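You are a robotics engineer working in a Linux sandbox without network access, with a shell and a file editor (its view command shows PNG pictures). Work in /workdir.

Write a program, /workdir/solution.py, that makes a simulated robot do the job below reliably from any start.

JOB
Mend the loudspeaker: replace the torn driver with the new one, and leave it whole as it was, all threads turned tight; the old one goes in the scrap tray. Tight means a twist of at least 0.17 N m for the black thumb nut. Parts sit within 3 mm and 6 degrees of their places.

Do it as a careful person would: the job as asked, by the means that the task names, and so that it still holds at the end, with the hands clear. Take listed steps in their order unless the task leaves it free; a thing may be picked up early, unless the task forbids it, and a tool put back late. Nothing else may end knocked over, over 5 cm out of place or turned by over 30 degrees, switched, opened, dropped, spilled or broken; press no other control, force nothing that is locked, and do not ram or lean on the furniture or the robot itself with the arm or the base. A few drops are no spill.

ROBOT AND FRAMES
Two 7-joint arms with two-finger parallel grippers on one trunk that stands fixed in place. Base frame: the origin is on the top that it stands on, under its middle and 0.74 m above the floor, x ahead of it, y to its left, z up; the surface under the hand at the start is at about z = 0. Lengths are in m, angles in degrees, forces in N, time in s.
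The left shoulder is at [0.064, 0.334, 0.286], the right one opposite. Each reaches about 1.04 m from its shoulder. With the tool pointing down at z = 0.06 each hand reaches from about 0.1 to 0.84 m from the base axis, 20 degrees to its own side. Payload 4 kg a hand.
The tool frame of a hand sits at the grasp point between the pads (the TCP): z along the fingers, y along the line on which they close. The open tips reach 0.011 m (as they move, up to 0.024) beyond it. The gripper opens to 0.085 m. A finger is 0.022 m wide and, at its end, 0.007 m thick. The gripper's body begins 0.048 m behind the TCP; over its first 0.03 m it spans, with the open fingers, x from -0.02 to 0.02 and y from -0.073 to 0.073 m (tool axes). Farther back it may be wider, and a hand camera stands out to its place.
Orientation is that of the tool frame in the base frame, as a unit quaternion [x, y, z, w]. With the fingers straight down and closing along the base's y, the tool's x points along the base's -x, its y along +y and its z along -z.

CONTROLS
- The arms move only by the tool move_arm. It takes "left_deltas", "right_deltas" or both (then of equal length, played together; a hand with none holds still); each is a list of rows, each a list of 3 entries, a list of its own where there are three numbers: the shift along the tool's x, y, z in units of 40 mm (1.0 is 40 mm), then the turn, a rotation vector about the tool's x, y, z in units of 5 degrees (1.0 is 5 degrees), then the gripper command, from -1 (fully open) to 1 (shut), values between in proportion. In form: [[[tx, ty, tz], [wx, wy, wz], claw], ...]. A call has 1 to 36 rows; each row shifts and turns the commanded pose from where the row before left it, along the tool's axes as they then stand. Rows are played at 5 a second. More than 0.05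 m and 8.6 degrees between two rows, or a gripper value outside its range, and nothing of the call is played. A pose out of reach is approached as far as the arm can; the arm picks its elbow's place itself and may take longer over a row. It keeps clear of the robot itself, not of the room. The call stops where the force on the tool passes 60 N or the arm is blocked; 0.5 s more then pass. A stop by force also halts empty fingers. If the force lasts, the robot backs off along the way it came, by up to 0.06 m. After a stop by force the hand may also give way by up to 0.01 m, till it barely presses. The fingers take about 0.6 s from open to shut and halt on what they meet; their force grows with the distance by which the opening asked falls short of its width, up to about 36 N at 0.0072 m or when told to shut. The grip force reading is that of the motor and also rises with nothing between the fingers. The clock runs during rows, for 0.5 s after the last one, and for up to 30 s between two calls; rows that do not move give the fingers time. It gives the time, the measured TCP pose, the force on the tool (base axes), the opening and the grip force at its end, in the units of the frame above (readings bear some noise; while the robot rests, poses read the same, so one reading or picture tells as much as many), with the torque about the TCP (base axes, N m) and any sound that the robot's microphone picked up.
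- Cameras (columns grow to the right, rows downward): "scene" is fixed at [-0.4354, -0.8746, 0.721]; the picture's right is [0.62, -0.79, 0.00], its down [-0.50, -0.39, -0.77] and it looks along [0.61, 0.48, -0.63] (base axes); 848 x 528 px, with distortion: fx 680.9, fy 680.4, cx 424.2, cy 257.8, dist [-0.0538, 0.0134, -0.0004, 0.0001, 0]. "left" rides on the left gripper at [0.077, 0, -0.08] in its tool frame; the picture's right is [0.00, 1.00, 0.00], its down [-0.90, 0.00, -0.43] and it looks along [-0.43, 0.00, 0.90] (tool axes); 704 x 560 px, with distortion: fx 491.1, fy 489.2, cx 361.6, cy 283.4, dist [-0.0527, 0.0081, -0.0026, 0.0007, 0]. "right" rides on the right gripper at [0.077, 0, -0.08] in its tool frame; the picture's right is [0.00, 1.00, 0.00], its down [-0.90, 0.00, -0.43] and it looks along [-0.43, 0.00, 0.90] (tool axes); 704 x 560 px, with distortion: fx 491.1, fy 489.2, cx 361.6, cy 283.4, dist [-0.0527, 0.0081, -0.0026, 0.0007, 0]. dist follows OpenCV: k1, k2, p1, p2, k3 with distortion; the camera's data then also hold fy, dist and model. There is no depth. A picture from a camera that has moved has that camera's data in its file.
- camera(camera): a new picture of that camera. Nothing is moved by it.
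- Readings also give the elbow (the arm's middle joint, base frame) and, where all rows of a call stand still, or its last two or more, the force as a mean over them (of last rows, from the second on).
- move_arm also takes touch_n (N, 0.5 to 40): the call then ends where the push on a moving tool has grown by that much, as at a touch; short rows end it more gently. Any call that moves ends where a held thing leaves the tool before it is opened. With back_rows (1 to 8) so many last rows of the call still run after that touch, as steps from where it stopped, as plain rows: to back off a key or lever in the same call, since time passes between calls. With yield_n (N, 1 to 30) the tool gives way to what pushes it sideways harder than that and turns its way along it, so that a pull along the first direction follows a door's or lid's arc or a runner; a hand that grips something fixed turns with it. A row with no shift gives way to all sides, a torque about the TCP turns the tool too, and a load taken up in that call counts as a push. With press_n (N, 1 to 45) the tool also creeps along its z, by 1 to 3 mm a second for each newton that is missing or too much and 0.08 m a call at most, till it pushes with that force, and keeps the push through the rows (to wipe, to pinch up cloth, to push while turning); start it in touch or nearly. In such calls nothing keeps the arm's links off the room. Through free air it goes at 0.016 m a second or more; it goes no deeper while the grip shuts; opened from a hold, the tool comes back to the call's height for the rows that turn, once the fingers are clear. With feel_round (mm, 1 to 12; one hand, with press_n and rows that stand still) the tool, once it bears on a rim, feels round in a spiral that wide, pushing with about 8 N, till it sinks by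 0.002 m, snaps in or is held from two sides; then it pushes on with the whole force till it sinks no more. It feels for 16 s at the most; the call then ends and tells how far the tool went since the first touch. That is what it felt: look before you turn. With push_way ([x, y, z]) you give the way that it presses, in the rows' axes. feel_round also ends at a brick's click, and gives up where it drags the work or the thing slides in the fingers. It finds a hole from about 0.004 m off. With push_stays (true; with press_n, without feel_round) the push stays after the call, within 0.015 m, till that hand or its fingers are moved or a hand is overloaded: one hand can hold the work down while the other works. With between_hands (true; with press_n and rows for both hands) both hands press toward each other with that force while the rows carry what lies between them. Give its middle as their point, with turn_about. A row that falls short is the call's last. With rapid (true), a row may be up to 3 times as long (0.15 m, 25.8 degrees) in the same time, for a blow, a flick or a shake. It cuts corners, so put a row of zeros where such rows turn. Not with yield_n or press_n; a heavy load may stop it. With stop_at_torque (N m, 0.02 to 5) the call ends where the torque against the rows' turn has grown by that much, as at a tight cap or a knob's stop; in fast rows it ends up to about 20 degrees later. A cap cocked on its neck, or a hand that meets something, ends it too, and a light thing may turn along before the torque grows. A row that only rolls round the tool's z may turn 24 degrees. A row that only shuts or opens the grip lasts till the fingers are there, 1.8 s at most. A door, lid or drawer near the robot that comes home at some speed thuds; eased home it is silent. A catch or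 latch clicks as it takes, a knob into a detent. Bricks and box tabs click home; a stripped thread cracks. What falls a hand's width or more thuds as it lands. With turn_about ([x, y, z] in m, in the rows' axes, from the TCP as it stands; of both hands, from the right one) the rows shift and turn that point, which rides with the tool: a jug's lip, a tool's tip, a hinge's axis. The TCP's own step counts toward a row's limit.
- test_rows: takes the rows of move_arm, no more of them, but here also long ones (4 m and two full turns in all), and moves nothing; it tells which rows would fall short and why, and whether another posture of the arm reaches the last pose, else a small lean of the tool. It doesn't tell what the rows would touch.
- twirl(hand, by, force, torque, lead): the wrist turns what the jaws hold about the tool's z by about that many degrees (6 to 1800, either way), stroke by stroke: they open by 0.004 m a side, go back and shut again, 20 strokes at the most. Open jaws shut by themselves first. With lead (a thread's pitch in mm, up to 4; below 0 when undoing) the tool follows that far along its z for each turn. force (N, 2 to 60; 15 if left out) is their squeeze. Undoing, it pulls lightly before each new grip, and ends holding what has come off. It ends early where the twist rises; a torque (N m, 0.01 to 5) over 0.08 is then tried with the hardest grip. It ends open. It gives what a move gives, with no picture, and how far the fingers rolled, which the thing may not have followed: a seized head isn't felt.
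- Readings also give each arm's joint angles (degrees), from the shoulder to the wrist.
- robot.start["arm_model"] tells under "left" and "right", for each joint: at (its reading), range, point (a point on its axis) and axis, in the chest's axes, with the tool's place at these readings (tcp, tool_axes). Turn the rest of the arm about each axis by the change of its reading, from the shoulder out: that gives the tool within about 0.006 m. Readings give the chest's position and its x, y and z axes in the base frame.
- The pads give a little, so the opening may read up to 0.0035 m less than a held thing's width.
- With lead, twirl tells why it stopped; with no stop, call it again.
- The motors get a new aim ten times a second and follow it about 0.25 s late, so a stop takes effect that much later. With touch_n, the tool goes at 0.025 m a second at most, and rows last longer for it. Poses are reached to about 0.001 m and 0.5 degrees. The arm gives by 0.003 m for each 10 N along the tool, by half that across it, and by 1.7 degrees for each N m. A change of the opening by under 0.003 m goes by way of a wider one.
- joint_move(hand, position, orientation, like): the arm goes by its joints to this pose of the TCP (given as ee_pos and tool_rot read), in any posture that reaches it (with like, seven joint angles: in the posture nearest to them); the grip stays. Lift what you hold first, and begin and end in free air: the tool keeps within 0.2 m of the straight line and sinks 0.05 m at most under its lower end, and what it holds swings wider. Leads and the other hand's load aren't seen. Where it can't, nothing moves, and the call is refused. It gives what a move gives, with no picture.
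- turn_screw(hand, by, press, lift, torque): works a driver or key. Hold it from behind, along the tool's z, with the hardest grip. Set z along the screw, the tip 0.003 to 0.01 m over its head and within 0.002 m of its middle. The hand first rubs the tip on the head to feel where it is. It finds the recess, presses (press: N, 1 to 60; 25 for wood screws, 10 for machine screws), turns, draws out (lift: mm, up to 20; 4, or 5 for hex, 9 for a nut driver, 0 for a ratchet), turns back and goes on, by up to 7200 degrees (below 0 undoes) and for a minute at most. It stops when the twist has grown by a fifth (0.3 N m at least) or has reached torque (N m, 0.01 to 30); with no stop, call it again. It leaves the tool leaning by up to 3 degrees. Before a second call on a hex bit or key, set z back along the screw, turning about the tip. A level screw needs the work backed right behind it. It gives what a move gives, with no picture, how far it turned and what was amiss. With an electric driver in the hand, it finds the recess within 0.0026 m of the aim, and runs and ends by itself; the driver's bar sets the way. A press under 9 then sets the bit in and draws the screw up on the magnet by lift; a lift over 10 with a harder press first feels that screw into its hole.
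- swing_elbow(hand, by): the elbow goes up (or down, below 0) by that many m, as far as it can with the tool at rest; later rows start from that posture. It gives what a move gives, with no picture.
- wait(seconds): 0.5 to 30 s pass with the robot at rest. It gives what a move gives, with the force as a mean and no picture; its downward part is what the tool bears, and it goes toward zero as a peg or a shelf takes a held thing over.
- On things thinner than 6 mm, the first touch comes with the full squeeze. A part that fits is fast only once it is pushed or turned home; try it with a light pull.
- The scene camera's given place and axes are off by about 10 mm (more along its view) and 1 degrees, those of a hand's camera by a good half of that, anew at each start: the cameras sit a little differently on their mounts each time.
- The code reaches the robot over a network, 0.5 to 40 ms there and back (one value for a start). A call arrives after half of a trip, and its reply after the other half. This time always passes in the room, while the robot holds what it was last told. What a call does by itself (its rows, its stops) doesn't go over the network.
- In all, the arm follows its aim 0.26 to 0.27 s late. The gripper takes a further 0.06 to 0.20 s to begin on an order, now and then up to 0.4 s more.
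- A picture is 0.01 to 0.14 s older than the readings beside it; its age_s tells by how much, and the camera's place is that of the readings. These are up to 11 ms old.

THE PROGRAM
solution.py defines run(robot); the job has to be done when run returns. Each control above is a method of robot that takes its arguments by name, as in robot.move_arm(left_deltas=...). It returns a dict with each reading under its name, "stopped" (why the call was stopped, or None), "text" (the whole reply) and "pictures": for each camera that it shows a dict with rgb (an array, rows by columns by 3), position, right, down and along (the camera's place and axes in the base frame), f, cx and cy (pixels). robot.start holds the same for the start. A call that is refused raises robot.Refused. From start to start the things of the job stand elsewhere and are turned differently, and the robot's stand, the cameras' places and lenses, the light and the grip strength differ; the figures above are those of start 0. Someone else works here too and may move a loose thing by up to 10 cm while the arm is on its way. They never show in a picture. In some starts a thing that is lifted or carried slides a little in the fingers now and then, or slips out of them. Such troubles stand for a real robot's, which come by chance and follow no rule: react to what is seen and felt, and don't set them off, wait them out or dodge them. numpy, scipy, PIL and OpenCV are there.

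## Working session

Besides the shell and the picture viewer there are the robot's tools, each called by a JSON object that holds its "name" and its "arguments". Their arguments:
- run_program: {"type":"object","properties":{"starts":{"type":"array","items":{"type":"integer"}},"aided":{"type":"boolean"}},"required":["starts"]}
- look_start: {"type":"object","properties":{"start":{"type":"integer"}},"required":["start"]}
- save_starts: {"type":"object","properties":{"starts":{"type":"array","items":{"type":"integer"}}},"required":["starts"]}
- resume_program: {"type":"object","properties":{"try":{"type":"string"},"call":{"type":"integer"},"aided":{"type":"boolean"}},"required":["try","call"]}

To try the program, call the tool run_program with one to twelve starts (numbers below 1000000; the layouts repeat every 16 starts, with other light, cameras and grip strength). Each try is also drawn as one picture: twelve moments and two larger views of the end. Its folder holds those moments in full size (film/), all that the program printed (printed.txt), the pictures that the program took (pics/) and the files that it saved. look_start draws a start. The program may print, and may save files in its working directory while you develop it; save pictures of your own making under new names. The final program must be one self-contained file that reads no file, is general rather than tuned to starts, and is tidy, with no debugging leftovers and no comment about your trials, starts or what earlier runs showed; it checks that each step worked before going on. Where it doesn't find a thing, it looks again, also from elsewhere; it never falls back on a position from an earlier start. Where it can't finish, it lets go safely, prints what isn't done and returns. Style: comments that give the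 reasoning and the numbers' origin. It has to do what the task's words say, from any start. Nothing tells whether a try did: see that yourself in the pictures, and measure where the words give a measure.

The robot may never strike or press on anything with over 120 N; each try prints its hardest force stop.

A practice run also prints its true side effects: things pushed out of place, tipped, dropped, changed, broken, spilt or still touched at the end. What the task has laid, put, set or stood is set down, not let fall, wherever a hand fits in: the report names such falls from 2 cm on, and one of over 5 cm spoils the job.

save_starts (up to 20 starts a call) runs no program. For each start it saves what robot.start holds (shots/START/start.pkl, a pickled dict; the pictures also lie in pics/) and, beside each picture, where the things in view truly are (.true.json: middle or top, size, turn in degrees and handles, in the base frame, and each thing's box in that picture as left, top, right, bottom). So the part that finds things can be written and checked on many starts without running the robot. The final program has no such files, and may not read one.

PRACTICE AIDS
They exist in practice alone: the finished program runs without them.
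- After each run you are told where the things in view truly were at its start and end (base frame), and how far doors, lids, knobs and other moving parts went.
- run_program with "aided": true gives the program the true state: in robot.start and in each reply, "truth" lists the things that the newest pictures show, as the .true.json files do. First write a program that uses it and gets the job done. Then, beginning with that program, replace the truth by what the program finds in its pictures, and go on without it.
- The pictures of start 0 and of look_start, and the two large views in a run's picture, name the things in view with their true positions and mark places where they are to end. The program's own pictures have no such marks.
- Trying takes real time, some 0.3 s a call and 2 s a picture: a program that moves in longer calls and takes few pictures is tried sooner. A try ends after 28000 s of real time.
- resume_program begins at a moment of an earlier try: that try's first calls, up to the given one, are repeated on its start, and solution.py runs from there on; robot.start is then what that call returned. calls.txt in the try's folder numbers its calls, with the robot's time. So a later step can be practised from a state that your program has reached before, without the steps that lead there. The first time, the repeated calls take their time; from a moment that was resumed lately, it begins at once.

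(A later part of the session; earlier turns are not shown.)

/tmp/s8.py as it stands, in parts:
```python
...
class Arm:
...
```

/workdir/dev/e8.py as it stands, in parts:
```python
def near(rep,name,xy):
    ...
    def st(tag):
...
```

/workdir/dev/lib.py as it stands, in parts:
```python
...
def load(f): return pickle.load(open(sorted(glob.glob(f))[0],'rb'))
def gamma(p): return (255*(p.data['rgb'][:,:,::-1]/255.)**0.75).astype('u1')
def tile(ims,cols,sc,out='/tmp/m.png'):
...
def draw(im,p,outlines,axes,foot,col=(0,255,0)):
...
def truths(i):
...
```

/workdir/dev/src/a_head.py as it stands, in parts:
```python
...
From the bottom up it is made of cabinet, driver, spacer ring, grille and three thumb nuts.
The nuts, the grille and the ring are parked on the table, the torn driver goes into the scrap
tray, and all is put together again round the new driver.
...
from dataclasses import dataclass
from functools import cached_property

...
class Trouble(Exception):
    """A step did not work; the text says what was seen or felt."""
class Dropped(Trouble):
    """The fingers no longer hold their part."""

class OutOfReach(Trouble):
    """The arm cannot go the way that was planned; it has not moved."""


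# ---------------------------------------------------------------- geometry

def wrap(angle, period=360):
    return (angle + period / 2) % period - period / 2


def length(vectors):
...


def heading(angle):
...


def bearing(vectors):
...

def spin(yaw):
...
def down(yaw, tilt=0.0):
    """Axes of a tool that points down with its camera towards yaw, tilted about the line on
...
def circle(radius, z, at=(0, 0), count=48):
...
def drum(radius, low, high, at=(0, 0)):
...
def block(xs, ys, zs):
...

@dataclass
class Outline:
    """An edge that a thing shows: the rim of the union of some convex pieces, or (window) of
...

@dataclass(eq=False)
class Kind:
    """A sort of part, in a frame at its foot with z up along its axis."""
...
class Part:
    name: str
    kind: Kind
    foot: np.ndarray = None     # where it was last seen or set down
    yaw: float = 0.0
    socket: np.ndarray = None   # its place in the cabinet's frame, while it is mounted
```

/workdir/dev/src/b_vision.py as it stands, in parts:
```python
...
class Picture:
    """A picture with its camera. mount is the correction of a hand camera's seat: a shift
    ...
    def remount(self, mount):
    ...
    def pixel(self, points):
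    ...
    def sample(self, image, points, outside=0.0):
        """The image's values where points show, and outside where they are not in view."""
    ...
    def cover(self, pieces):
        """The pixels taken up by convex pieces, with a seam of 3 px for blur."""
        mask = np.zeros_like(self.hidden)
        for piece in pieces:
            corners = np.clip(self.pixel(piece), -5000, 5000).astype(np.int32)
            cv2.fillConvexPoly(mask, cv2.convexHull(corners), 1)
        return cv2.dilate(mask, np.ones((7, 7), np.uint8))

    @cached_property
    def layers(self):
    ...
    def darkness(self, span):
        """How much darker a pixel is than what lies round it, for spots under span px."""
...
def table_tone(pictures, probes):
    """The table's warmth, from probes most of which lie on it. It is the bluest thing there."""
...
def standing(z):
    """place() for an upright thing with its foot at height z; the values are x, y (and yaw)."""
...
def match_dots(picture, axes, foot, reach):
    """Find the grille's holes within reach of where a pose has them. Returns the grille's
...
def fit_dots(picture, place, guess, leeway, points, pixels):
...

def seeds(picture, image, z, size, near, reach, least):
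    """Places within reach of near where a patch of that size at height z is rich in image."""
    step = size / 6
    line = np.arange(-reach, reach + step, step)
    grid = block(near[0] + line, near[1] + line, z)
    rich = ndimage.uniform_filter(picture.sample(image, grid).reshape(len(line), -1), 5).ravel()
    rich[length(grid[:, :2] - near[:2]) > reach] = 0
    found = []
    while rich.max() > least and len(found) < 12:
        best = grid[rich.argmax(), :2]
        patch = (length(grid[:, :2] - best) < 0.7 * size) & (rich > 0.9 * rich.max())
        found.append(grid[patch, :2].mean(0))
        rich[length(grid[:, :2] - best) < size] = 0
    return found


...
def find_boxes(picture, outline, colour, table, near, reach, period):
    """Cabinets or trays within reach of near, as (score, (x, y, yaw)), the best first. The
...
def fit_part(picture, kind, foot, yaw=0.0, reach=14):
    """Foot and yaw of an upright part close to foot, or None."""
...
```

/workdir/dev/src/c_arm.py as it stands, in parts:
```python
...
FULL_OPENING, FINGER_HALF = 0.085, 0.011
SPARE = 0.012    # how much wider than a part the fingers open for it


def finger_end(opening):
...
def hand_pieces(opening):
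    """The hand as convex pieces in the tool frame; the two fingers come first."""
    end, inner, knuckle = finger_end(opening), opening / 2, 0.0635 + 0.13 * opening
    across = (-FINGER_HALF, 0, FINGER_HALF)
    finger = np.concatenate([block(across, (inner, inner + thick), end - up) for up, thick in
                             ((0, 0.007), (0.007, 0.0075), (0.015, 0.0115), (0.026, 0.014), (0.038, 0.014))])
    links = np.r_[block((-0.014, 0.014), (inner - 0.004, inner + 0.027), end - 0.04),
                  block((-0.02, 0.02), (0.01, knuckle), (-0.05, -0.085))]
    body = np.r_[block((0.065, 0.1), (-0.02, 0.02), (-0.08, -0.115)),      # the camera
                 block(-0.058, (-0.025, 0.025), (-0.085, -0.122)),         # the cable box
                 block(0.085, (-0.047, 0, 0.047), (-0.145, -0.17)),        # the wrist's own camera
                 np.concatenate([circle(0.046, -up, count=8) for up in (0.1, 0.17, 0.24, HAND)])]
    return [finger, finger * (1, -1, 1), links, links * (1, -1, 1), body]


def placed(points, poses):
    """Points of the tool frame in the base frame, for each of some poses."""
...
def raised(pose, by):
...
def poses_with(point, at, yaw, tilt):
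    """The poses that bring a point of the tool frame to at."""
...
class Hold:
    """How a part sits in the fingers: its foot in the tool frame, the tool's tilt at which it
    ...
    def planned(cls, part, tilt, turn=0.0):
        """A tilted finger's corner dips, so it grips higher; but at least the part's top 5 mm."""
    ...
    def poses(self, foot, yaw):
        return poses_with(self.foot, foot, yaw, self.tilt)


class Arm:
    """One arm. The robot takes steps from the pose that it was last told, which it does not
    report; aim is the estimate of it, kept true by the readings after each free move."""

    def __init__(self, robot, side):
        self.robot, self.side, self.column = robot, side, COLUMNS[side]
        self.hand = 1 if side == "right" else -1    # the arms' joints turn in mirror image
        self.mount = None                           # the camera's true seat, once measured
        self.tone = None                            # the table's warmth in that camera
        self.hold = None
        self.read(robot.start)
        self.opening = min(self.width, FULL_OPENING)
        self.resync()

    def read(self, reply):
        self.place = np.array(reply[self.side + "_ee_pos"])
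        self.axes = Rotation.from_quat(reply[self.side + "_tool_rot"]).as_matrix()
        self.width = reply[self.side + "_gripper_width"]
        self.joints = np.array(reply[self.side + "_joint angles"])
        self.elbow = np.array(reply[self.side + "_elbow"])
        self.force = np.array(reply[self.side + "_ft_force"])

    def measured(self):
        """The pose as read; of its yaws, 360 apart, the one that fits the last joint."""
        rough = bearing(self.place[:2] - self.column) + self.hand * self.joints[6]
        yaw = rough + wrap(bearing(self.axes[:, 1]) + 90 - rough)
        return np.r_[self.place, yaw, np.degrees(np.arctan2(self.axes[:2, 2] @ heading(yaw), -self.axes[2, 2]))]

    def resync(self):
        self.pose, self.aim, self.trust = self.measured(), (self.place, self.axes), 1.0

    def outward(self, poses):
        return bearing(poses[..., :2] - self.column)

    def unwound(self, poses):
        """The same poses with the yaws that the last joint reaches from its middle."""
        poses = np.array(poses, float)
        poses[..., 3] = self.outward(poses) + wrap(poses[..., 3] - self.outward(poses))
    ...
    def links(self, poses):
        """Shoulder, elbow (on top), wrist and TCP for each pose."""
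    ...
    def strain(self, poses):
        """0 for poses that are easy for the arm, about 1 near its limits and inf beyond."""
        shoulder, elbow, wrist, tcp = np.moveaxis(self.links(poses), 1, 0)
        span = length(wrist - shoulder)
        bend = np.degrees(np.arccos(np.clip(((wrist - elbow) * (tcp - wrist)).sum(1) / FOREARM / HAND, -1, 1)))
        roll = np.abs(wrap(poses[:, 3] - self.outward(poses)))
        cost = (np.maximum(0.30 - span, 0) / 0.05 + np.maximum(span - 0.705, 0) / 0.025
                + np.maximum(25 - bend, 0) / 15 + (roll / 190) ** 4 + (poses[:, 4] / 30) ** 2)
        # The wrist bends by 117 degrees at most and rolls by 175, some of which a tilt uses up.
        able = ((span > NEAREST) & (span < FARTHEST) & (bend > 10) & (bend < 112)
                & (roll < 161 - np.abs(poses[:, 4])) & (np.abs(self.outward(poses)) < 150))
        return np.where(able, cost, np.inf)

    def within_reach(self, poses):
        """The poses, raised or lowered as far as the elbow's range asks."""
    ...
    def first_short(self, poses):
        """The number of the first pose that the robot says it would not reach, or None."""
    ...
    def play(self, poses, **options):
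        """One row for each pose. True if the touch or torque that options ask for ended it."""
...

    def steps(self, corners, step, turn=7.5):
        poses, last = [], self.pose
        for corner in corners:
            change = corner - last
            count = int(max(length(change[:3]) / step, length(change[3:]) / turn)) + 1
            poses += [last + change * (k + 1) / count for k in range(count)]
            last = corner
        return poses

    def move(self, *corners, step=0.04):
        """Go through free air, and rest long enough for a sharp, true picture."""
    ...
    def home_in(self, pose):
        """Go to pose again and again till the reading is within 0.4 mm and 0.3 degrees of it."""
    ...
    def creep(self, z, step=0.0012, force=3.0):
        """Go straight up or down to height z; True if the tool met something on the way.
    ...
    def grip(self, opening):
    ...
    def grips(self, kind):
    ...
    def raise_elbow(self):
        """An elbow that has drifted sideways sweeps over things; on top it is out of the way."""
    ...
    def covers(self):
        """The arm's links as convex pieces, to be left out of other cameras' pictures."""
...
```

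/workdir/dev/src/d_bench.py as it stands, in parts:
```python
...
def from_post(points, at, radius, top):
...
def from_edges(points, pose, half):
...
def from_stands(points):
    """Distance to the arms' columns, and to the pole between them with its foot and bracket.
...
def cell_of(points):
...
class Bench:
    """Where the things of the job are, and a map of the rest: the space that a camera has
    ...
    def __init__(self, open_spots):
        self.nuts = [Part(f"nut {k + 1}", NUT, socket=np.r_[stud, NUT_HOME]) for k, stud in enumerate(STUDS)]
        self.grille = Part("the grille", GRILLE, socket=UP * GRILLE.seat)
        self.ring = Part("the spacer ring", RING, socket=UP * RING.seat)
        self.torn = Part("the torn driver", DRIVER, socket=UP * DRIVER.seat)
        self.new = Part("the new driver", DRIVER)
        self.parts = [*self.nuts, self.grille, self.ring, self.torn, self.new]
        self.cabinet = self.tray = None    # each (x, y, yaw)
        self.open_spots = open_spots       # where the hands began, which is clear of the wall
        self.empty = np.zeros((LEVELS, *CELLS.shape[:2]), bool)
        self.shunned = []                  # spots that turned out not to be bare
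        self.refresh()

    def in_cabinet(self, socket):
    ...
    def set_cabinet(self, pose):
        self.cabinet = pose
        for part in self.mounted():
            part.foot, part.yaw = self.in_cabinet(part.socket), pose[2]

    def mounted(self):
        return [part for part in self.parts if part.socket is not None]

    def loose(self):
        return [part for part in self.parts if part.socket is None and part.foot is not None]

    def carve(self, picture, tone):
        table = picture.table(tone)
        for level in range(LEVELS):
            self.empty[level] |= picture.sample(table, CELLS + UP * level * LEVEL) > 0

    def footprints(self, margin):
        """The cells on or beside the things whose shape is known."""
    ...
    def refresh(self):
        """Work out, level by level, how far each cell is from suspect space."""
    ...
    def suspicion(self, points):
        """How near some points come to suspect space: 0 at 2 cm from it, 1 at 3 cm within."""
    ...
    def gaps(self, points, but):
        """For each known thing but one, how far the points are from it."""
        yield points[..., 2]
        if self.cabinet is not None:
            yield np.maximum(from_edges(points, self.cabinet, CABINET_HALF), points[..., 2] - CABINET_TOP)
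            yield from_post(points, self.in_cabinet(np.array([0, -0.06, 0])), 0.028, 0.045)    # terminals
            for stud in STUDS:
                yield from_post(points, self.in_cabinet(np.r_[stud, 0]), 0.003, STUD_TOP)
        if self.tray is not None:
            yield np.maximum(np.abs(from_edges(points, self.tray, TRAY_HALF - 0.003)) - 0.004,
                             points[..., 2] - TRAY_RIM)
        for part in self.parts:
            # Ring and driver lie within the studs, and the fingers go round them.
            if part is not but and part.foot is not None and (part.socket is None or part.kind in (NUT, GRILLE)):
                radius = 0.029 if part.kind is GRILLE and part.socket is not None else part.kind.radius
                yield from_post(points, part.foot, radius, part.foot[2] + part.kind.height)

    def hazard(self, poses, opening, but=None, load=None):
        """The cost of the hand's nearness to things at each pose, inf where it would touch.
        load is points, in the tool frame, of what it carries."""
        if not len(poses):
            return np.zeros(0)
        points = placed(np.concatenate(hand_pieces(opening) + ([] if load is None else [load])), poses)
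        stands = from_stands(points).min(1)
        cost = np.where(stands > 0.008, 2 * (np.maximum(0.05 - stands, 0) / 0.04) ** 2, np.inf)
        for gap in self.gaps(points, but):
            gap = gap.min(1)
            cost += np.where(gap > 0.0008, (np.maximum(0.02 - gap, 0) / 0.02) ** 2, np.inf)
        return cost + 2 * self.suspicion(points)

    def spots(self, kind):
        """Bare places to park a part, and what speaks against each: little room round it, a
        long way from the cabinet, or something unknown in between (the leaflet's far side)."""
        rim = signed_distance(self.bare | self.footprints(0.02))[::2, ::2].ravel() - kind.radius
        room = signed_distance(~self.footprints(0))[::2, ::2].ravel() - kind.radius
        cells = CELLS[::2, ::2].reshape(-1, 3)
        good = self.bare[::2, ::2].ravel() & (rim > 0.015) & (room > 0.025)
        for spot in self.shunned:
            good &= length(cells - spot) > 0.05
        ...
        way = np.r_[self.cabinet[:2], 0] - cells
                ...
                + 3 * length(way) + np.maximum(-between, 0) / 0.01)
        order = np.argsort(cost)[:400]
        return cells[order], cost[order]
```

```bash
cd /workdir && cut -c1-150 runs/011_start14/log.txt | awk 'NR>62 && NR<84'; echo; grep -n -A45 '^   on ' runs/011_start30/log.txt | cut -c1-150 | grep -v -e 'right_' -e chest; grep -E '^(do|undo|   (tight|over|fast))' runs/011_start30/log.txt | cut -c1-130 | tr '\n' ';'; grep -n -B2 -A12 'twirl' dev/e7.py | head -60
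```

```text
   try (0, 2) t287 [ 290.  -280.3  135.5] yaw 29.7 tz -0.02 f [ 3.4 -1.9 -1.1] nut [0.29, -0.28, 0.11] -118.0 cab [0.252, -0.266] 1.0 []
   try (0, 3) t292 [ 289.5 -279.7  140.3] yaw 29.7 tz -0.01 f [ 2.1 -1.5 -0.5] nut [0.29, -0.28, 0.115] -118.0 cab [0.252, -0.266] 1.0 []
   try (-2, 0) t296 [ 287.  -281.9  142.3] yaw 29.7 tz -0.03 f [-0.3  0.4  0.6] nut [0.287, -0.282, 0.117] -118.0 cab [0.252, -0.266] 1.0 []
   try (0, -2) t301 [ 289.1 -284.   142.2] yaw 29.7 tz -0.02 f [-0.2  0.2  1.5] nut [0.289, -0.284, 0.117] -118.0 cab [0.252, -0.266] 1.0 []
   on t305 [ 289.  -282.3  142.4] yaw 29.7 tz 0.02 f [0.1 0.3 0.1] nut [0.289, -0.282, 0.117] -118.0 cab [0.252, -0.266] 1.0 []
   stroke 0 False t310 [ 289.2 -282.1  142.4] yaw -170.5 tz 0.0 f [-0.1 -0.7 -0.3] nut [0.289, -0.282, 0.117] 42.0 cab [0.252, -0.266] 1.0 []
   stroke 1 False t321 [ 292.3 -281.7  135.8] yaw -170.0 tz 0.04 f [ 4.2 -0.9  0.2] nut [0.291, -0.282, 0.11] -156.0 cab [0.253, -0.267] 0.0 []
   stroke 2 False t332 [ 291.3 -282.6  135.7] yaw -170.5 tz 0.02 f [ 4.7 -3.9 -0.3] nut [0.29, -0.283, 0.109] 4.0 cab [0.252, -0.267] 0.0 []
   stroke 3 False t344 [ 290.2 -282.5  135.8] yaw -169.8 tz -0.03 f [ 1.4 -1.4  0.1] nut [0.29, -0.283, 0.108] 164.0 cab [0.252, -0.267] 0.0 []
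   stroke 4 False t355 [ 291.1 -282.1  136.4] yaw -170.1 tz 0.01 f [ 2.9 -1.7  0.7] nut [0.29, -0.282, 0.108] -36.0 cab [0.252, -0.267] 0.0 []
   stroke 5 False t366 [ 291.6 -282.2  135.5] yaw -169.9 tz 0.01 f [ 2.2 -1.   1. ] nut [0.29, -0.282, 0.107] 123.0 cab [0.252, -0.267] 0.0 []
   stroke 6 False t377 [ 291.4 -281.9  136.1] yaw -170.0 tz 0.04 f [ 4.4 -0.4  1.1] nut [0.29, -0.282, 0.107] -77.0 cab [0.252, -0.267] 0.0 []
   stroke 7 False t388 [ 291.4 -282.   136.2] yaw -170.1 tz 0.02 f [ 4.6 -1.2  0.2] nut [0.29, -0.282, 0.106] 84.0 cab [0.252, -0.267] 0.0 []
   stroke 8 False t399 [ 290.8 -281.8  136.2] yaw -170.1 tz 0.0 f [ 4.1 -2.1 -0.1] nut [0.29, -0.282, 0.106] -118.0 cab [0.252, -0.267] 0.0 []
   stroke 9 False t411 [ 291.9 -281.9  136.2] yaw -170.2 tz 0.04 f [ 3.  -0.2  0.2] nut [0.291, -0.282, 0.105] 42.0 cab [0.252, -0.267] 0.0 []
   stroke 10 False t422 [ 291.7 -282.   136.9] yaw -170.0 tz 0.03 f [ 4.8 -1.4  1.4] nut [0.291, -0.282, 0.105] -158.0 cab [0.252, -0.267] 0.0 []
   stroke 11 True t433 [ 291.4 -281.   137.1] yaw -128.2 tz -0.06 f [ 0.2 -2.3  0.7] nut [0.291, -0.282, 0.104] 40.0 cab [0.253, -0.267] 0.0 []
   held t434 [ 291.3 -281.1  137.1] yaw -127.9 tz -0.05 f [ 0.8 -0.8 -0.6] nut [0.291, -0.282, 0.104] 41.0 cab [0.253, -0.267] 0.0 []
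   slow t435 [ 291.4 -281.1  137.1] yaw -128.5 tz -0.14 f [ 0.4 -0.1  0.3] nut [0.291, -0.282, 0.104] 40.0 cab [0.253, -0.267] 0.0 []
   held t436 [ 291.4 -281.   137.2] yaw -128.0 tz -0.03 f [-0.1 -0.3  1.5] nut [0.291, -0.282, 0.104] 40.0 cab [0.253, -0.267] 0.0 []
   slow t437 [ 291.3 -281.1  137.2] yaw -128.4 tz 0.03 f [ 0.8  0.1 -1.4] nut [0.291, -0.282, 0.104] 40.0 cab [0.253, -0.267] 0.0 []

67:   on t299 [ 289.5 -281.8  141.8] yaw 30.0 tz -0.01 f [0.1 0.4 0.9] nut [0.289, -0.282, 0.117] -118.0 cab [0.252, -0.266] 1.0 []
68-   stroke 0 False t304 [ 289.5 -281.8  141.4] yaw -170.1 tz 0.03 f [-0.1 -0.5 -0.1] nut [0.291, -0.281, 0.117] 42.0 cab [0.252, -0.266] 1.0 []
69-   stroke 1 False t315 [ 292.  -280.2  135.3] yaw -169.8 tz 0.02 f [ 0.4  4.  -0.3] nut [0.29, -0.28, 0.11] -156.0 cab [0.252, -0.266] 1.0 []
70-   stroke 2 False t327 [ 291.9 -280.6  135.1] yaw -170.0 tz -0.01 f [2.  2.5 0.5] nut [0.291, -0.281, 0.109] 4.0 cab [0.252, -0.266] 0.0 []
71-   stroke 3 False t338 [ 291.3 -280.6  135.8] yaw -170.1 tz 0.02 f [2.5 0.8 0.1] nut [0.29, -0.281, 0.108] 165.0 cab [0.252, -0.266] 0.0 []
72-   stroke 4 False t349 [ 290.9 -281.7  135.2] yaw -170.2 tz 0.01 f [ 3.7 -3.4 -0.5] nut [0.29, -0.282, 0.108] -36.0 cab [0.252, -0.267] 0.0 []
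73-   stroke 5 False t360 [ 289.8 -281.2  135.3] yaw -170.0 tz 0.04 f [ 4.3 -2.2 -0.5] nut [0.29, -0.281, 0.108] 123.0 cab [0.252, -0.266] 0.0 []
74-   stroke 6 False t371 [ 291.2 -281.1  135.3] yaw -170.2 tz -0.01 f [ 3.4 -0.1 -0.2] nut [0.29, -0.281, 0.107] -77.0 cab [0.252, -0.266] 0.0 []
75-   stroke 7 False t382 [ 291.1 -281.3  136. ] yaw -169.9 tz 0.04 f [ 4.1 -1.7 -0.1] nut [0.29, -0.281, 0.106] 83.0 cab [0.252, -0.266] 0.0 []
76-   stroke 8 False t393 [ 292.3 -281.1  136.3] yaw -170.2 tz -0.01 f [3.4 0.4 0.2] nut [0.29, -0.281, 0.106] -117.0 cab [0.252, -0.266] 0.0 []
77-   stroke 9 False t404 [ 291.  -281.2  136.2] yaw -169.9 tz -0.02 f [ 2.5 -1.2 -0.6] nut [0.29, -0.281, 0.105] 42.0 cab [0.252, -0.266] 0.0 []
78-   stroke 10 False t414 [ 291.3 -281.2  135.6] yaw -170.2 tz -0.01 f [1.9 3.2 0.6] nut [0.29, -0.281, 0.105] -158.0 cab [0.252, -0.267] 0.0 []
79-   stroke 11 True t425 [ 291.1 -280.5  135.9] yaw -128.7 tz -0.14 f [ 0.8  1.9 -0.1] nut [0.29, -0.282, 0.104] 43.0 cab [0.252, -0.267] 0.0 []
80-   held t426 [ 291.1 -280.5  135.9] yaw -128.6 tz -0.04 f [ 0.6 -0.4 -0.6] nut [0.29, -0.282, 0.104] 43.0 cab [0.252, -0.267] 0.0 []
81-   slow t427 [ 291.1 -280.6  135.9] yaw -129.2 tz -0.08 f [0.3 0.8 0.3] nut [0.29, -0.282, 0.104] 42.0 cab [0.252, -0.267] 0.0 []
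82-   held t428 [ 291.1 -280.6  135.9] yaw -129.2 tz -0.06 f [0.4 0.  0.8] nut [0.29, -0.282, 0.104] 43.0 cab [0.252, -0.267] 0.0 []
83-   slow t429 [ 291.1 -280.6  135.9] yaw -129.8 tz -0.07 f [-0.2  0.9 -0.3] nut [0.29, -0.282, 0.104] 42.0 cab [0.252, -0.267] 0.0 []
84-   held t430 [ 291.1 -280.6  135.9] yaw -129.8 tz -0.03 f [ 0.4 -0.6  0.4] nut [0.29, -0.282, 0.104] 42.0 cab [0.252, -0.267] 0.0 []
85-   slow t431 [ 291.1 -280.6  135.9] yaw -130.5 tz -0.15 f [-0.3  0.2  0.4] nut [0.29, -0.282, 0.104] 41.0 cab [0.252, -0.267] 0.0 []
86-   held t432 [ 291.1 -280.6  135.9] yaw -130.1 tz -0.07 f [-0.2  0.1  0.3] nut [0.29, -0.282, 0.104] 42.0 cab [0.252, -0.267] 0.0 []
87-   slow t433 [ 291.1 -280.6  135.9] yaw -131.0 tz -0.12 f [0.7 0.6 0.3] nut [0.29, -0.282, 0.104] 41.0 cab [0.252, -0.267] 0.0 []
88-   held t435 [ 291.1 -280.6  135.9] yaw -130.5 tz -0.04 f [ 0.3 -0.6  0.1] nut [0.29, -0.282, 0.104] 41.0 cab [0.252, -0.267] 0.0 []
89-05, -0.17]
97-fingers rolled: 145.0
98-strokes: 3
99-stopped: the twist at the wrist rose to the torque asked for
100-   twirl t464 [ 214.  -281.9  134.1] yaw -86.1 tz 0.02 f [0.5 0.1 0.4] nut [0.214, -0.282, 0.104] -12.0 cab [0.252, -0.267] 0.0 []
101-undo -84.3 -0.07
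102-undo -82.5 -0.06
103-undo -80.4 -0.05
104-undo -78.6 -0.07
105-undo -76.5 -0.07
106-undo -74.5 -0.07
107-undo -72.3 -0.04
108-undo -70.4 -0.05
109-undo -68.2 -0.02
110-undo -66.1 -0.02
undo -168.0 -0.06;undo -166.2 -0.04;undo -164.1 -0.02;undo -162.2 0.01;undo -160.2 0.0;undo -158.2 -0.04;undo -156.3 -0.03;undo -154.0 -0.04;undo -152.0 -0.02;undo -150.3 -0.01;undo -148.0 0.0;undo -146.3 0.02;undo -143.9 0.03;undo -142.1 -0.01;   fast t76 [ 251.4 -215.6  135.3] yaw -162.8 tz -0.07 f [1.2 0.2 0.3] nut [0.251, -0.216, 0.104] 5.0 cab [0.251, -0.267] 0.0 [];do 28.1 0.1 [0.  1.  2.6];do 26.2 0.05 [-0.6  0.   2.7];do 24.2 0.06 [-0.2  1.8  3.1];do 22.4 0.12 [0.  0.6 2.5];do 20.3 0.09 [0.7 0.2 0.6];do 18.2 0.09 [-1.8  1.8  0.4];do 16.3 0.13 [ 0.2 -0.6  0. ];do 14.3 0.07 [-1.4 -0.1  2.5];do 11.9 0.11 [-0.3  1.8  5.1];do 10.3 0.11 [ 1.6 -2.8  1.5];do 8.3 0.09 [ 0.9 -1.5  0. ];do 6.2 0.1 [0.2 0.1 2.6];   tight t103 [ 251.1 -215.7  136. ] yaw 6.2 tz 0.1 f [0.2 0.1 2.6] nut [0.251, -0.216, 0.104] -10.0 cab [0.251, -0.267] 0.0 [];do 2.3 0.14 [-0.6  0.1  3.6] False;do -1.7 0.21 [-0.2  0.3  2.3] False;do -5.4 0.26 [-1.1 -0.1  1.6] False;do -9.6 0.2 [ 0.4 -1.3  0. ] False;do -13.6 0.4 [ 1.7 -1.7  0.1] False;do -17.6 0.2 [ 1.2 -0.9  0.5] False;do -21.4 0.18 [ 2.9 -1.2  0.5] False;do -25.7 0.26 [0.6 2.6 1.8] False;do -29.7 0.29 [-0.3  0.3  3.4] False;do -33.4 0.2 [0.  1.3 3.5] False;   over t119 [ 250.6 -215.4  135.7] yaw -33.4 tz 0.2 f [0.  1.3 3.5] nut [0.251, -0.216, 0.104] -30.0 cab [0.251, -0.267] 0.0 [];undo -84.3 -0.07;undo -82.5 -0.06;undo -80.4 -0.05;undo -78.6 -0.07;undo -76.5 -0.07;undo -74.5 -0.07;undo -72.3 -0.04;undo -70.4 -0.05;undo -68.2 -0.02;undo -66.1 -0.02;44-        if k==2:
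45-            for i in range(3):
46:                a.take(robot.twirl(hand='left',by=1800,force=15,torque=0.22,lead=1.0)); a.P=a.p.copy(); a.A=a.R.copy(); a.show('twirl'); log(a.last['text'][-500:]); tr(a.cam('nut_on'),'nut','cabinet')
47-                if 'twist' in a.last['text'] and i>0: break
48-            a.claw=cl(0.035); a.z(0.175); continue
49-        for i in range(13):
50-            a.claw=1; dz=0.000733/24/0.04
51-            if i: a.still()
52-            if k==0: a.play([[[0,0,dz],[0,0,11/5],1]]*24,stop_at_torque=0.2)
53-            else: a.play([[[0,0,0],[0,0,11/5],1]]*24,stop_at_torque=0.2,press_n=4)
54-            a.show('turn %d'%i); log('    ',a.last['text'][-260:].replace('\n',' | ') if a.last['stopped'] else ''); 
55-            if a.last['stopped'] and i>4:
56-                a.still(3); a.show('held')
57-                for j in range(4): a.play([[Z,[0,0,0.5/5],1]]*2+[[Z,Z,1]]*3); a.show('more')
58-                tr(a.cam('nut_on'),'nut','cabinet'); break
```

```bash
cd /workdir && cat > /tmp/t.py <<'E'
exec(open('dev/lib.py').read())
F=np.load('dev/fix14L.npy')
ims=[]
for f in sorted(glob.glob('runs/010_start14/cam_*.pkl')):
    d=pickle.load(open(f,'rb')); tag=f.split('cam_')[1][:-4]
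    if d['w']>0.06 or d['w']<0.02 or not ('held' in tag or tag[-1].isdigit()): continue
    p=Picture(d['pic'],F)
    p.hidden|=p.cover([x@d['R'].T+d['p'] for x in hand_pieces(d['w'])[:4]])
    for n,k,name in (('ring',RING,'red spacer ring'),('torn',DRIVER,'torn driver'),('grille',GRILLE,'round grille'),('nut',NUT,'black thumb nut')):
        if n in tag: break
    t=min([t for t in d['truth'] if t['name']==name and 'centre' in t],key=lambda t:length(t['centre']-d['p']))
    ft=np.r_[t['centre'][:2],t['foot_top_z'][0]]
    if k is GRILLE: ft[:2]-=spin(t['yaw'])[:2,:2]@[0,0.0092]
    tf=(ft-d['p'])@d['R']; h=Hold.planned(Part('',k),0,t['yaw']-bearing(d['R'][:,0]))
    def place(v): return d['R']@down(0,v[3]).T@spin(v[4]), d['p']+d['R']@v[:3]
    g=np.r_[h.foot,0,h.turn]; out=f"{tag:22} true-plan {(tf-h.foot)*1000} t{t['tilt']}"
    for lee in ((0.003,0.0005,0.00005,0.05,3),(0.003,0.0005,0.003,3,3)):
        if k is GRILLE:
            m=match_dots(p,*place(g),0.01); v=fit_dots(p,place,g,np.array(lee),*m[2:]); s=len(m[2])
        else: v,s=fit(p,k.outlines,place,g,lee,10)
        out+=f" | {(v-g)*[1000,1000,1000,1,1]} {s}"
    print(out)
    if len(ims)<8 and 'held' in tag: ims.append(draw(gamma(p)//(1+p.hidden[...,None]),p,k.outlines,*place(v))[280:,180:540])
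tile(ims,4,1.3)
E
python3 /tmp/t.py
```

```text
0439.3_ring_held       true-plan [-0.78 -0.1   0.85] t0 | [-0.53 -0.68  0.04 -0.03 -0.11] [0.96 0.98] | [-1.15 -0.64  0.81  0.15  1.  ] [0.96 1.  ]
0442.1_ring_held       true-plan [-1.07  0.31  0.95] t0 | [-0.78  0.11  0.02 -0.   -1.85] [0.67 0.93] | [-2.25 -0.07  1.55  1.31  0.49] [0.96 0.94]
0445.6_ring_held       true-plan [-1.58 -0.29  1.35] t0 | [-0.97 -0.46  0.03 -0.01  0.23] [0.6  0.59] | [-2.39 -0.49  1.95  1.58 -1.52] [0.99 0.95]
0461.9_torn_held       true-plan [-2.07  0.34  0.85] t0 | [-1.41 -0.43  0.04 -0.03 -1.17] [1.   0.97] | [-1.51 -0.44  0.16 -0.04 -1.56] [1.   0.98]
0465.6_torn_held       true-plan [-1.57  0.24  0.95] t0 | [-1.21 -0.57  0.09 -0.06 -1.13] [0.98 1.  ] | [-1.38 -0.57  0.36 -0.13 -1.03] [0.98 1.  ]
0475.4_torn_0_0        true-plan [-1.67  0.24  0.85] t0 | [-1.12 -0.12  0.02 -0.01 -0.14] [1.   0.98] | [-1.14 -0.12  0.06 -0.04  0.18] [1.   0.98]
0487.0_torn_1.5_0      true-plan [-1.77  0.2   0.85] t0 | [-1.19 -0.34 -0.   -0.   -0.08] [1.   0.98] | [-1.13 -0.34 -0.05 -0.05  0.01] [1.   0.98]
0496.9_torn_3_0        true-plan [-1.37  0.3   1.45] t0 | [-1.16 -0.39  0.07 -0.05  0.28] [0.99 0.98] | [-1.41 -0.38  0.37 -0.03  0.04] [0.99 0.98]
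0506.6_torn_0_3        true-plan [-1.32 -0.02  1.55] t1 | [-0.84 -0.41  0.09 -0.06 -0.07] [0.99 0.89] | [-0.82 -0.43  0.43 -0.72  0.53] [1.   0.98]
0516.2_torn_0_4.5      true-plan [-0.72  0.08  2.25] t4 | [ 0.35 -0.56  0.   -0.01 -0.5 ] [0.59 0.56] | [ 0.76 -0.48  0.22 -3.37 -0.04] [0.96 1.  ]
0533.8_ring_held       true-plan [-1.5  -0.19 -1.35] t0 | [-3.09 -0.35 -0.04  0.03  1.42] [0.74 0.16] | [-2.67 -0.36 -0.64  1.58 -0.19] [0.84 0.93]
0539.1_ring_0_0        true-plan [-2.    0.01 -1.45] t0 | [-2.72 -0.22 -0.03  0.02  1.52] [0.34 0.75] | [-1.37 -0.41 -1.8   0.03 -1.22] [0.99 1.  ]
0545.7_ring_1_0        true-plan [-1.47  0.3  -1.15] t0 | [-2.51 -0.28 -0.05  0.05 -1.84] [0.58 0.99] | [-1.33 -0.38 -1.45  0.04  1.39] [0.97 1.  ]
0552.4_ring_2_0        true-plan [-1.37  0.11 -0.95] t0 | [-2.61 -0.15 -0.03  0.03  0.38] [0.32 0.96] | [-1.31 -0.13 -1.69 -0.    0.91] [0.93 1.  ]
0559.0_ring_0_2        true-plan [-1.    0.04 -1.65] t0 | [-2.88  0.02 -0.03  0.04  0.98] [0.34 0.95] | [-0.61 -0.21 -2.48 -0.59 -0.75] [0.97 0.98]
0565.6_ring_0_3        true-plan [-1.8   0.21 -1.55] t0 | [-2.44 -0.45 -0.02  0.01  0.4 ] [0.26 1.  ] | [-0.18 -0.59 -2.67 -1.04  0.73] [0.98 1.  ]
0583.3_grille_held     true-plan [-1.37  0.58  1.78] t0 | [-0.46 -0.18  1.49 -0.02  0.49] 61 | [-1.14 -0.17  2.13  0.12  0.49] 61
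0591.6_grille_0_0      true-plan [-1.21  0.45  2.08] t0 | [-0.26 -0.08  1.12 -0.01  0.48] 61 | [-1.06 -0.07  1.83  0.25  0.48] 61
0600.8_grille_1_0      true-plan [-0.88  0.    1.99] t0 | [-0.3  -0.16  1.12 -0.02  0.48] 61 | [-0.99 -0.15  1.77  0.14  0.48] 61
0606.7_grille_2_0      true-plan [-1.07  0.51  1.89] t0 | [-0.38 -0.37  1.08 -0.02  0.47] 61 | [-1.13 -0.36  1.76  0.2   0.47] 61
0615.3_grille_0_2      true-plan [-0.45 -0.02  1.79] t0 | [-0.39 -0.36  0.7  -0.02  0.47] 61 | [-1.17 -0.35  1.4   0.23  0.47] 61
0621.3_grille_0_0      true-plan [-0.66 -0.25  1.79] t0 | [-0.06 -0.58  1.07 -0.02 -0.19] 61 | [-0.85 -0.57  1.77  0.24 -0.19] 61
0626.6_grille_0_0      true-plan [-1.1   0.11  1.98] t0 | [-0.16 -0.39  1.08 -0.02 -0.3 ] 61 | [-0.92 -0.38  1.77  0.22 -0.3 ] 61
0872.0_nut_held        true-plan [ 0.2  -0.68  8.17] t0 | [ 0.28  0.33 -0.   -0.   -0.23] [0.17 0.26] | [  6.91   0.52  -2.6  -10.38  -0.09] [0.51 0.36]
```

View /tmp/m.png

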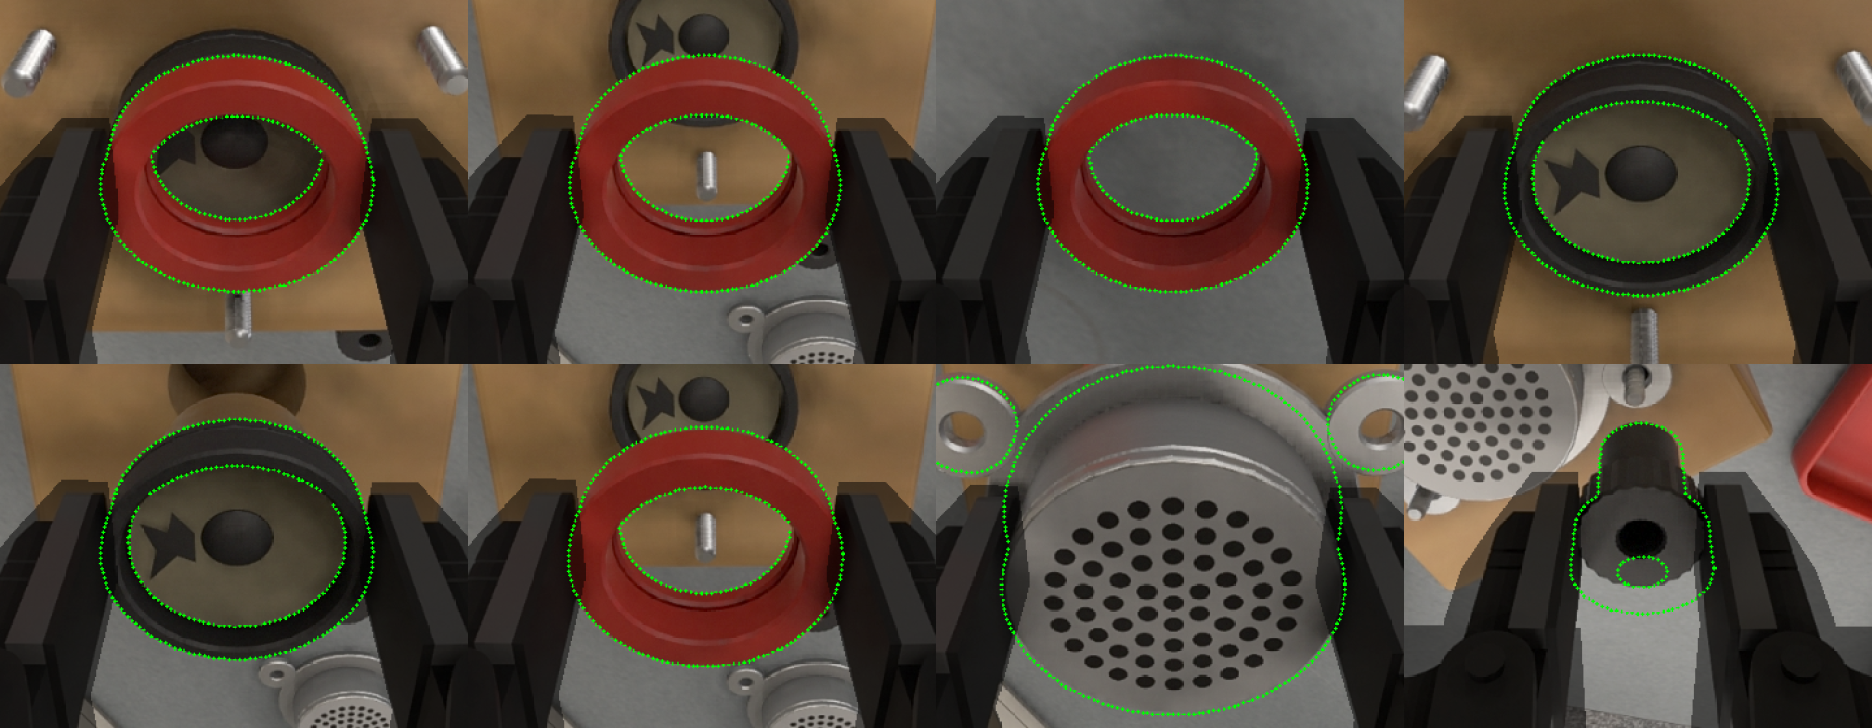

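```bash
cd /workdir && python3 - <<'E'
import re
def sub(f,a,b):
    s=open(f).read(); assert s.count(a)==1,(f,a,s.count(a)); open(f,'w').write(s.replace(a,b))
A,B,C,D=[f'dev/src/{n}.py' for n in ('a_head','b_vision','c_arm','d_bench')]
sub(A,'''class OutOfReach(Trouble):
    """The arm cannot go the way that was planned; it has not moved."""
''','''class OutOfReach(Trouble):
    """The arm cannot go the way that was planned; it has not moved."""


class NoWay(Trouble):
    """No pose is left that would do."""
''')
sub(A,'''    foot: np.ndarray = None     # where it was last seen or set down
    yaw: float = 0.0
    socket: np.ndarray = None   # its place in the cabinet's frame, while it is mounted
''','''    socket: np.ndarray          # where its foot belongs, in the cabinet's frame
    mounted: bool = True
    foot: np.ndarray = None     # where it was last seen or set down; None in the hand
    yaw: float = 0.0
    undone: float = 0.0         # how far a nut has been turned from tight
''')
sub(B,'''        for piece in pieces:
            corners = np.clip(self.pixel(piece), -5000, 5000).astype(np.int32)
            cv2.fillConvexPoly(mask, cv2.convexHull(corners), 1)
''','''        for piece in pieces:
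            ahead = piece[(piece - self.place) @ self.axes[:, 2] > 0.01]
            if len(ahead):
                corners = np.clip(self.pixel(ahead), -5000, 5000).astype(np.int32)
                cv2.fillConvexPoly(mask, cv2.convexHull(corners), 1)
''')
sub(B,'''def seeds(picture, image, z, size, near, reach, least):
    """Places within reach of near where a patch of that size at height z is rich in image."""
''','''def seeds(picture, image, z, size, near, reach, least, allowed=lambda points: True):
    """Places within reach of near where a patch of that size at height z is rich in image."""
''')
sub(B,'''    rich[length(grid[:, :2] - near[:2]) > reach] = 0
''','''    rich *= (length(grid[:, :2] - near[:2]) < reach) & allowed(grid)
''')
sub(C,'''    across = (-FINGER_HALF, 0, FINGER_HALF)
''','''    across = np.linspace(-FINGER_HALF, FINGER_HALF, 5)
''')
sub(C,'''        self.mount = None                           # the camera's true seat, once measured
        self.tone = None                            # the table's warmth in that camera
        self.hold = None
''','''        self.mount = np.zeros(6)                    # the camera's true seat, once measured
        self.tone = None                            # the table's warmth in that camera
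        self.hold = None
        self.refused = []                           # poses that the robot would not reach
''')
sub(C,'''        return np.where(able, cost, np.inf)
''','''        for pose in self.refused:
            apart = length(np.c_[(poses - pose)[:, :3] / 0.06, wrap((poses - pose)[:, 3:]) / (40, 12)])
            cost += np.where(apart < 0.1, np.inf, 3 * np.exp(-apart ** 2))
        return np.where(able, cost, np.inf)

    def effort(self, poses):
        return 2 * length(poses[:, :3] - self.pose[:3]) + np.abs(poses[:, 3] - self.pose[3]) / 400
''')
sub(C,'''    def steps(self, corners, step, turn=7.5):
        poses, last = [], self.pose
        for corner in corners:
            change = corner - last
            count = int(max(length(change[:3]) / step, length(change[3:]) / turn)) + 1
''','''    def steps(self, corners, step, turn=ROW_TURN):
        """Poses through some corners; the first one only takes up the error of the aim."""
        poses, last = [self.pose], self.pose
        for corner in corners:
            change = corner - last
            count = int(max(length(change[:3]) / step, length(change[3:]) / turn) - 1e-6) + 1
''')
sub(C,'''SPARE = 0.012    # how much wider than a part the fingers open for it
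''','''SPARE = 0.012    # how much wider than a part the fingers open for it
ROW_TURN = 8.0   # a row may turn the tool by 8.6 degrees
''')
sub(D,'''        self.nuts = [Part(f"nut {k + 1}", NUT, socket=np.r_[stud, NUT_HOME]) for k, stud in enumerate(STUDS)]
        self.grille = Part("the grille", GRILLE, socket=UP * GRILLE.seat)
        self.ring = Part("the spacer ring", RING, socket=UP * RING.seat)
        self.torn = Part("the torn driver", DRIVER, socket=UP * DRIVER.seat)
        self.new = Part("the new driver", DRIVER)
''','''        self.nuts = [Part(f"nut {k + 1}", NUT, np.r_[stud, NUT.seat]) for k, stud in enumerate(STUDS)]
        self.grille = Part("the grille", GRILLE, UP * GRILLE.seat)
        self.ring = Part("the spacer ring", RING, UP * RING.seat)
        self.torn = Part("the torn driver", DRIVER, UP * DRIVER.seat)
        self.new = Part("the new driver", DRIVER, UP * DRIVER.seat, mounted=False)
''')
sub(D,'''        self.open_spots = open_spots       # where the hands began, which is clear of the wall
''','''        self.open_spots = open_spots       # places that are known to be clear of the wall
''')
sub(D,'''        for part in self.mounted():
            part.foot, part.yaw = self.in_cabinet(part.socket), pose[2]

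    def mounted(self):
        return [part for part in self.parts if part.socket is not None]

    def loose(self):
        return [part for part in self.parts if part.socket is None and part.foot is not None]
''','''        for part in self.parts:
            if part.mounted:
                part.foot, part.yaw = self.in_cabinet(part.socket), pose[2]

    def loose(self):
        return [part for part in self.parts if not part.mounted and part.foot is not None]
''')
sub(D,'''                yield from_post(points, self.in_cabinet(np.r_[stud, 0]), 0.003, STUD_TOP)
''','''                yield from_post(points, self.in_cabinet(np.r_[stud, 0]), 0.005, STUD_TOP)
''')
sub(D,'''            if part is not but and part.foot is not None and (part.socket is None or part.kind in (NUT, GRILLE)):
                radius = 0.029 if part.kind is GRILLE and part.socket is not None else part.kind.radius
''','''            if part is not but and part.foot is not None and (not part.mounted or part.kind in (NUT, GRILLE)):
                radius = GRILLE.width / 2 if part.kind is GRILLE and part.mounted else part.kind.radius
''')
sub(D,'''        return cost + 2 * self.suspicion(points)
''','''        walled = self.leeway[(LEVELS, *cell_of(points))].min(1) < -0.04
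        return np.where(walled, np.inf, cost + 2 * self.suspicion(points))

    def screens(self, eyes, target):
        """For some places of a camera, whether cabinet or robot would hide target."""
        points = target + (eyes - target)[:, None] * np.linspace(0.1, 1, 12)[:, None]
        hidden = from_stands(points) < 0.02
        if self.cabinet is not None and from_edges(target, self.cabinet, CABINET_HALF) > 0:
            hidden |= (from_edges(points, self.cabinet, CABINET_HALF) < 0.02) & (points[..., 2] < 0.12)
        return hidden.any(1)
''')
sub(D,'''        order = np.argsort(cost)[:400]
        return cells[order], cost[order]
''','''        chosen = []
        for index in np.argsort(cost):
            if len(chosen) < 40 and (length(cells[chosen] - cells[index]) > 0.035).all():
                chosen.append(index)
        return cells[chosen], cost[chosen]
''')
E
cat > dev/src/e_pilot.py <<'E'
# ---------------------------------------------------------------- getting about

def persist(action):
    """Plan and try an action until the robot agrees that its poses are in reach."""
    for _ in range(25):
        try:
            return action()
        except OutOfReach:
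            pass
    raise NoWay("no arm gets there")


def bones(links):
    """Points along the links of an arm, for each of some poses."""
    share = np.linspace(0.25, 1, 4)[:, None]
    return (links[:, :-1, None] * (1 - share) + links[:, 1:, None] * share).reshape(len(links), -1, 3)


class Pilot:
    """Takes the hands from place to place, clear of the things and of each other."""

    def __init__(self, robot):
        self.robot = robot
        self.arms = [Arm(robot, side) for side in COLUMNS]
        self.busy = None    # the arm that moved last
        self.bench = Bench([arm.place[:2] for arm in self.arms]
                           + [np.array(robot.start["pictures"]["scene"]["position"][:2])])

    def other(self, arm):
        return self.arms[arm is self.arms[0]]

    def cost(self, arm, poses, opening, but=None, load=None):
        """What speaks against each pose: the arm's strain, and hand or elbow being near things."""
        cost = arm.strain(poses)
        able = np.isfinite(cost)
        cost[able] += (self.bench.hazard(poses[able], opening, but, load)
                       + 0.5 * self.bench.suspicion(arm.links(poses[able])[:, 1:2]))
        return cost

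    def route(self, arm, start, goal):
        """The way up, round the arm's column and down again, no higher than it has to be."""
        def polar(pose):
            outward = arm.outward(pose)
            return np.r_[length(pose[:2] - arm.column), outward, pose[2], pose[3] - outward, pose[4]]

        apart = length(goal[:3] - start[:3])
        share = np.linspace(0, 1, int(max(apart / 0.03, length(goal[3:] - start[3:]) / 7)) + 2)
        radius, angle, z, roll, tilt = (polar(start) + np.outer(share, polar(goal) - polar(start))).T
        load = arm.hold.points() if arm.hold else None
        best, least = None, np.inf
        # At 0.2 the hand and its load pass over cabinet and nuts.
        for height in (0, 0.2, 0.26, HIGH)[int(apart > 0.03):]:
            for bulge in (0, 0.07, 0.14):
                out = radius + bulge * np.sin(np.pi * share)
                way = arm.within_reach(np.c_[arm.column + out[:, None] * heading(angle),
                                             np.maximum(z, height), roll + angle, tilt])
                hazard = self.bench.hazard(way, arm.width, load=load)
                if np.isinf(hazard[0]):    # it has to get away from where it is
                    hazard[:np.isfinite(hazard).argmax()] = 5
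                cost = hazard.max() + 0.3 * np.minimum(arm.strain(way), 20).max() + 4 * height + 5 * bulge
                if cost < least:
                    best, least = [*way, way[-1], goal], cost
        if best is None:
            arm.refused.append(goal)
            raise OutOfReach("no way is clear")
        return [best[0], *best]    # the doubled poses keep the arm from cutting the corners

    def drive(self, arm, way, onward=()):
        """Go along a way, if it and the poses that are to follow are in reach."""
        legs = [leg for leg in (way, list(onward)) if leg]
        rows = [(leg[k], leg[-1]) for leg in legs
                for k in np.unique(np.linspace(0, len(leg) - 1, 36 // len(legs)).astype(int))]
        short = arm.first_short([pose for pose, _ in rows])
        if short is not None:
            arm.refused += rows[short]
            raise OutOfReach("the robot would fall short")
        arm.move(*way)
        arm.raise_elbow()

    def make_room(self, arm, poses):
        """Take the other arm aside if these poses come within 0.27 of it."""
        idle = self.other(arm)
        busy = cKDTree(bones(arm.links(np.array(poses))).reshape(-1, 3))
        angle, radius, z = block(np.arange(-140, 141, 10), (0.24, 0.31, 0.38), (HIGH, 0.42)).T
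        stands = np.r_[[idle.pose], np.c_[idle.column + radius[:, None] * heading(angle), z, angle, 0 * z]]
        crowding = ((np.maximum(0.27 - busy.query(bones(idle.links(stands)))[0], 0) / 0.05) ** 2).mean(1)
        if crowding[0] < 0.3:
            return

        def step_aside():
            cost = crowding + np.r_[-1, (0.5 * self.cost(idle, stands, idle.width) + 0.3 * idle.effort(stands))[1:]]
            cost[0] += 1.3
            if cost.argmin():
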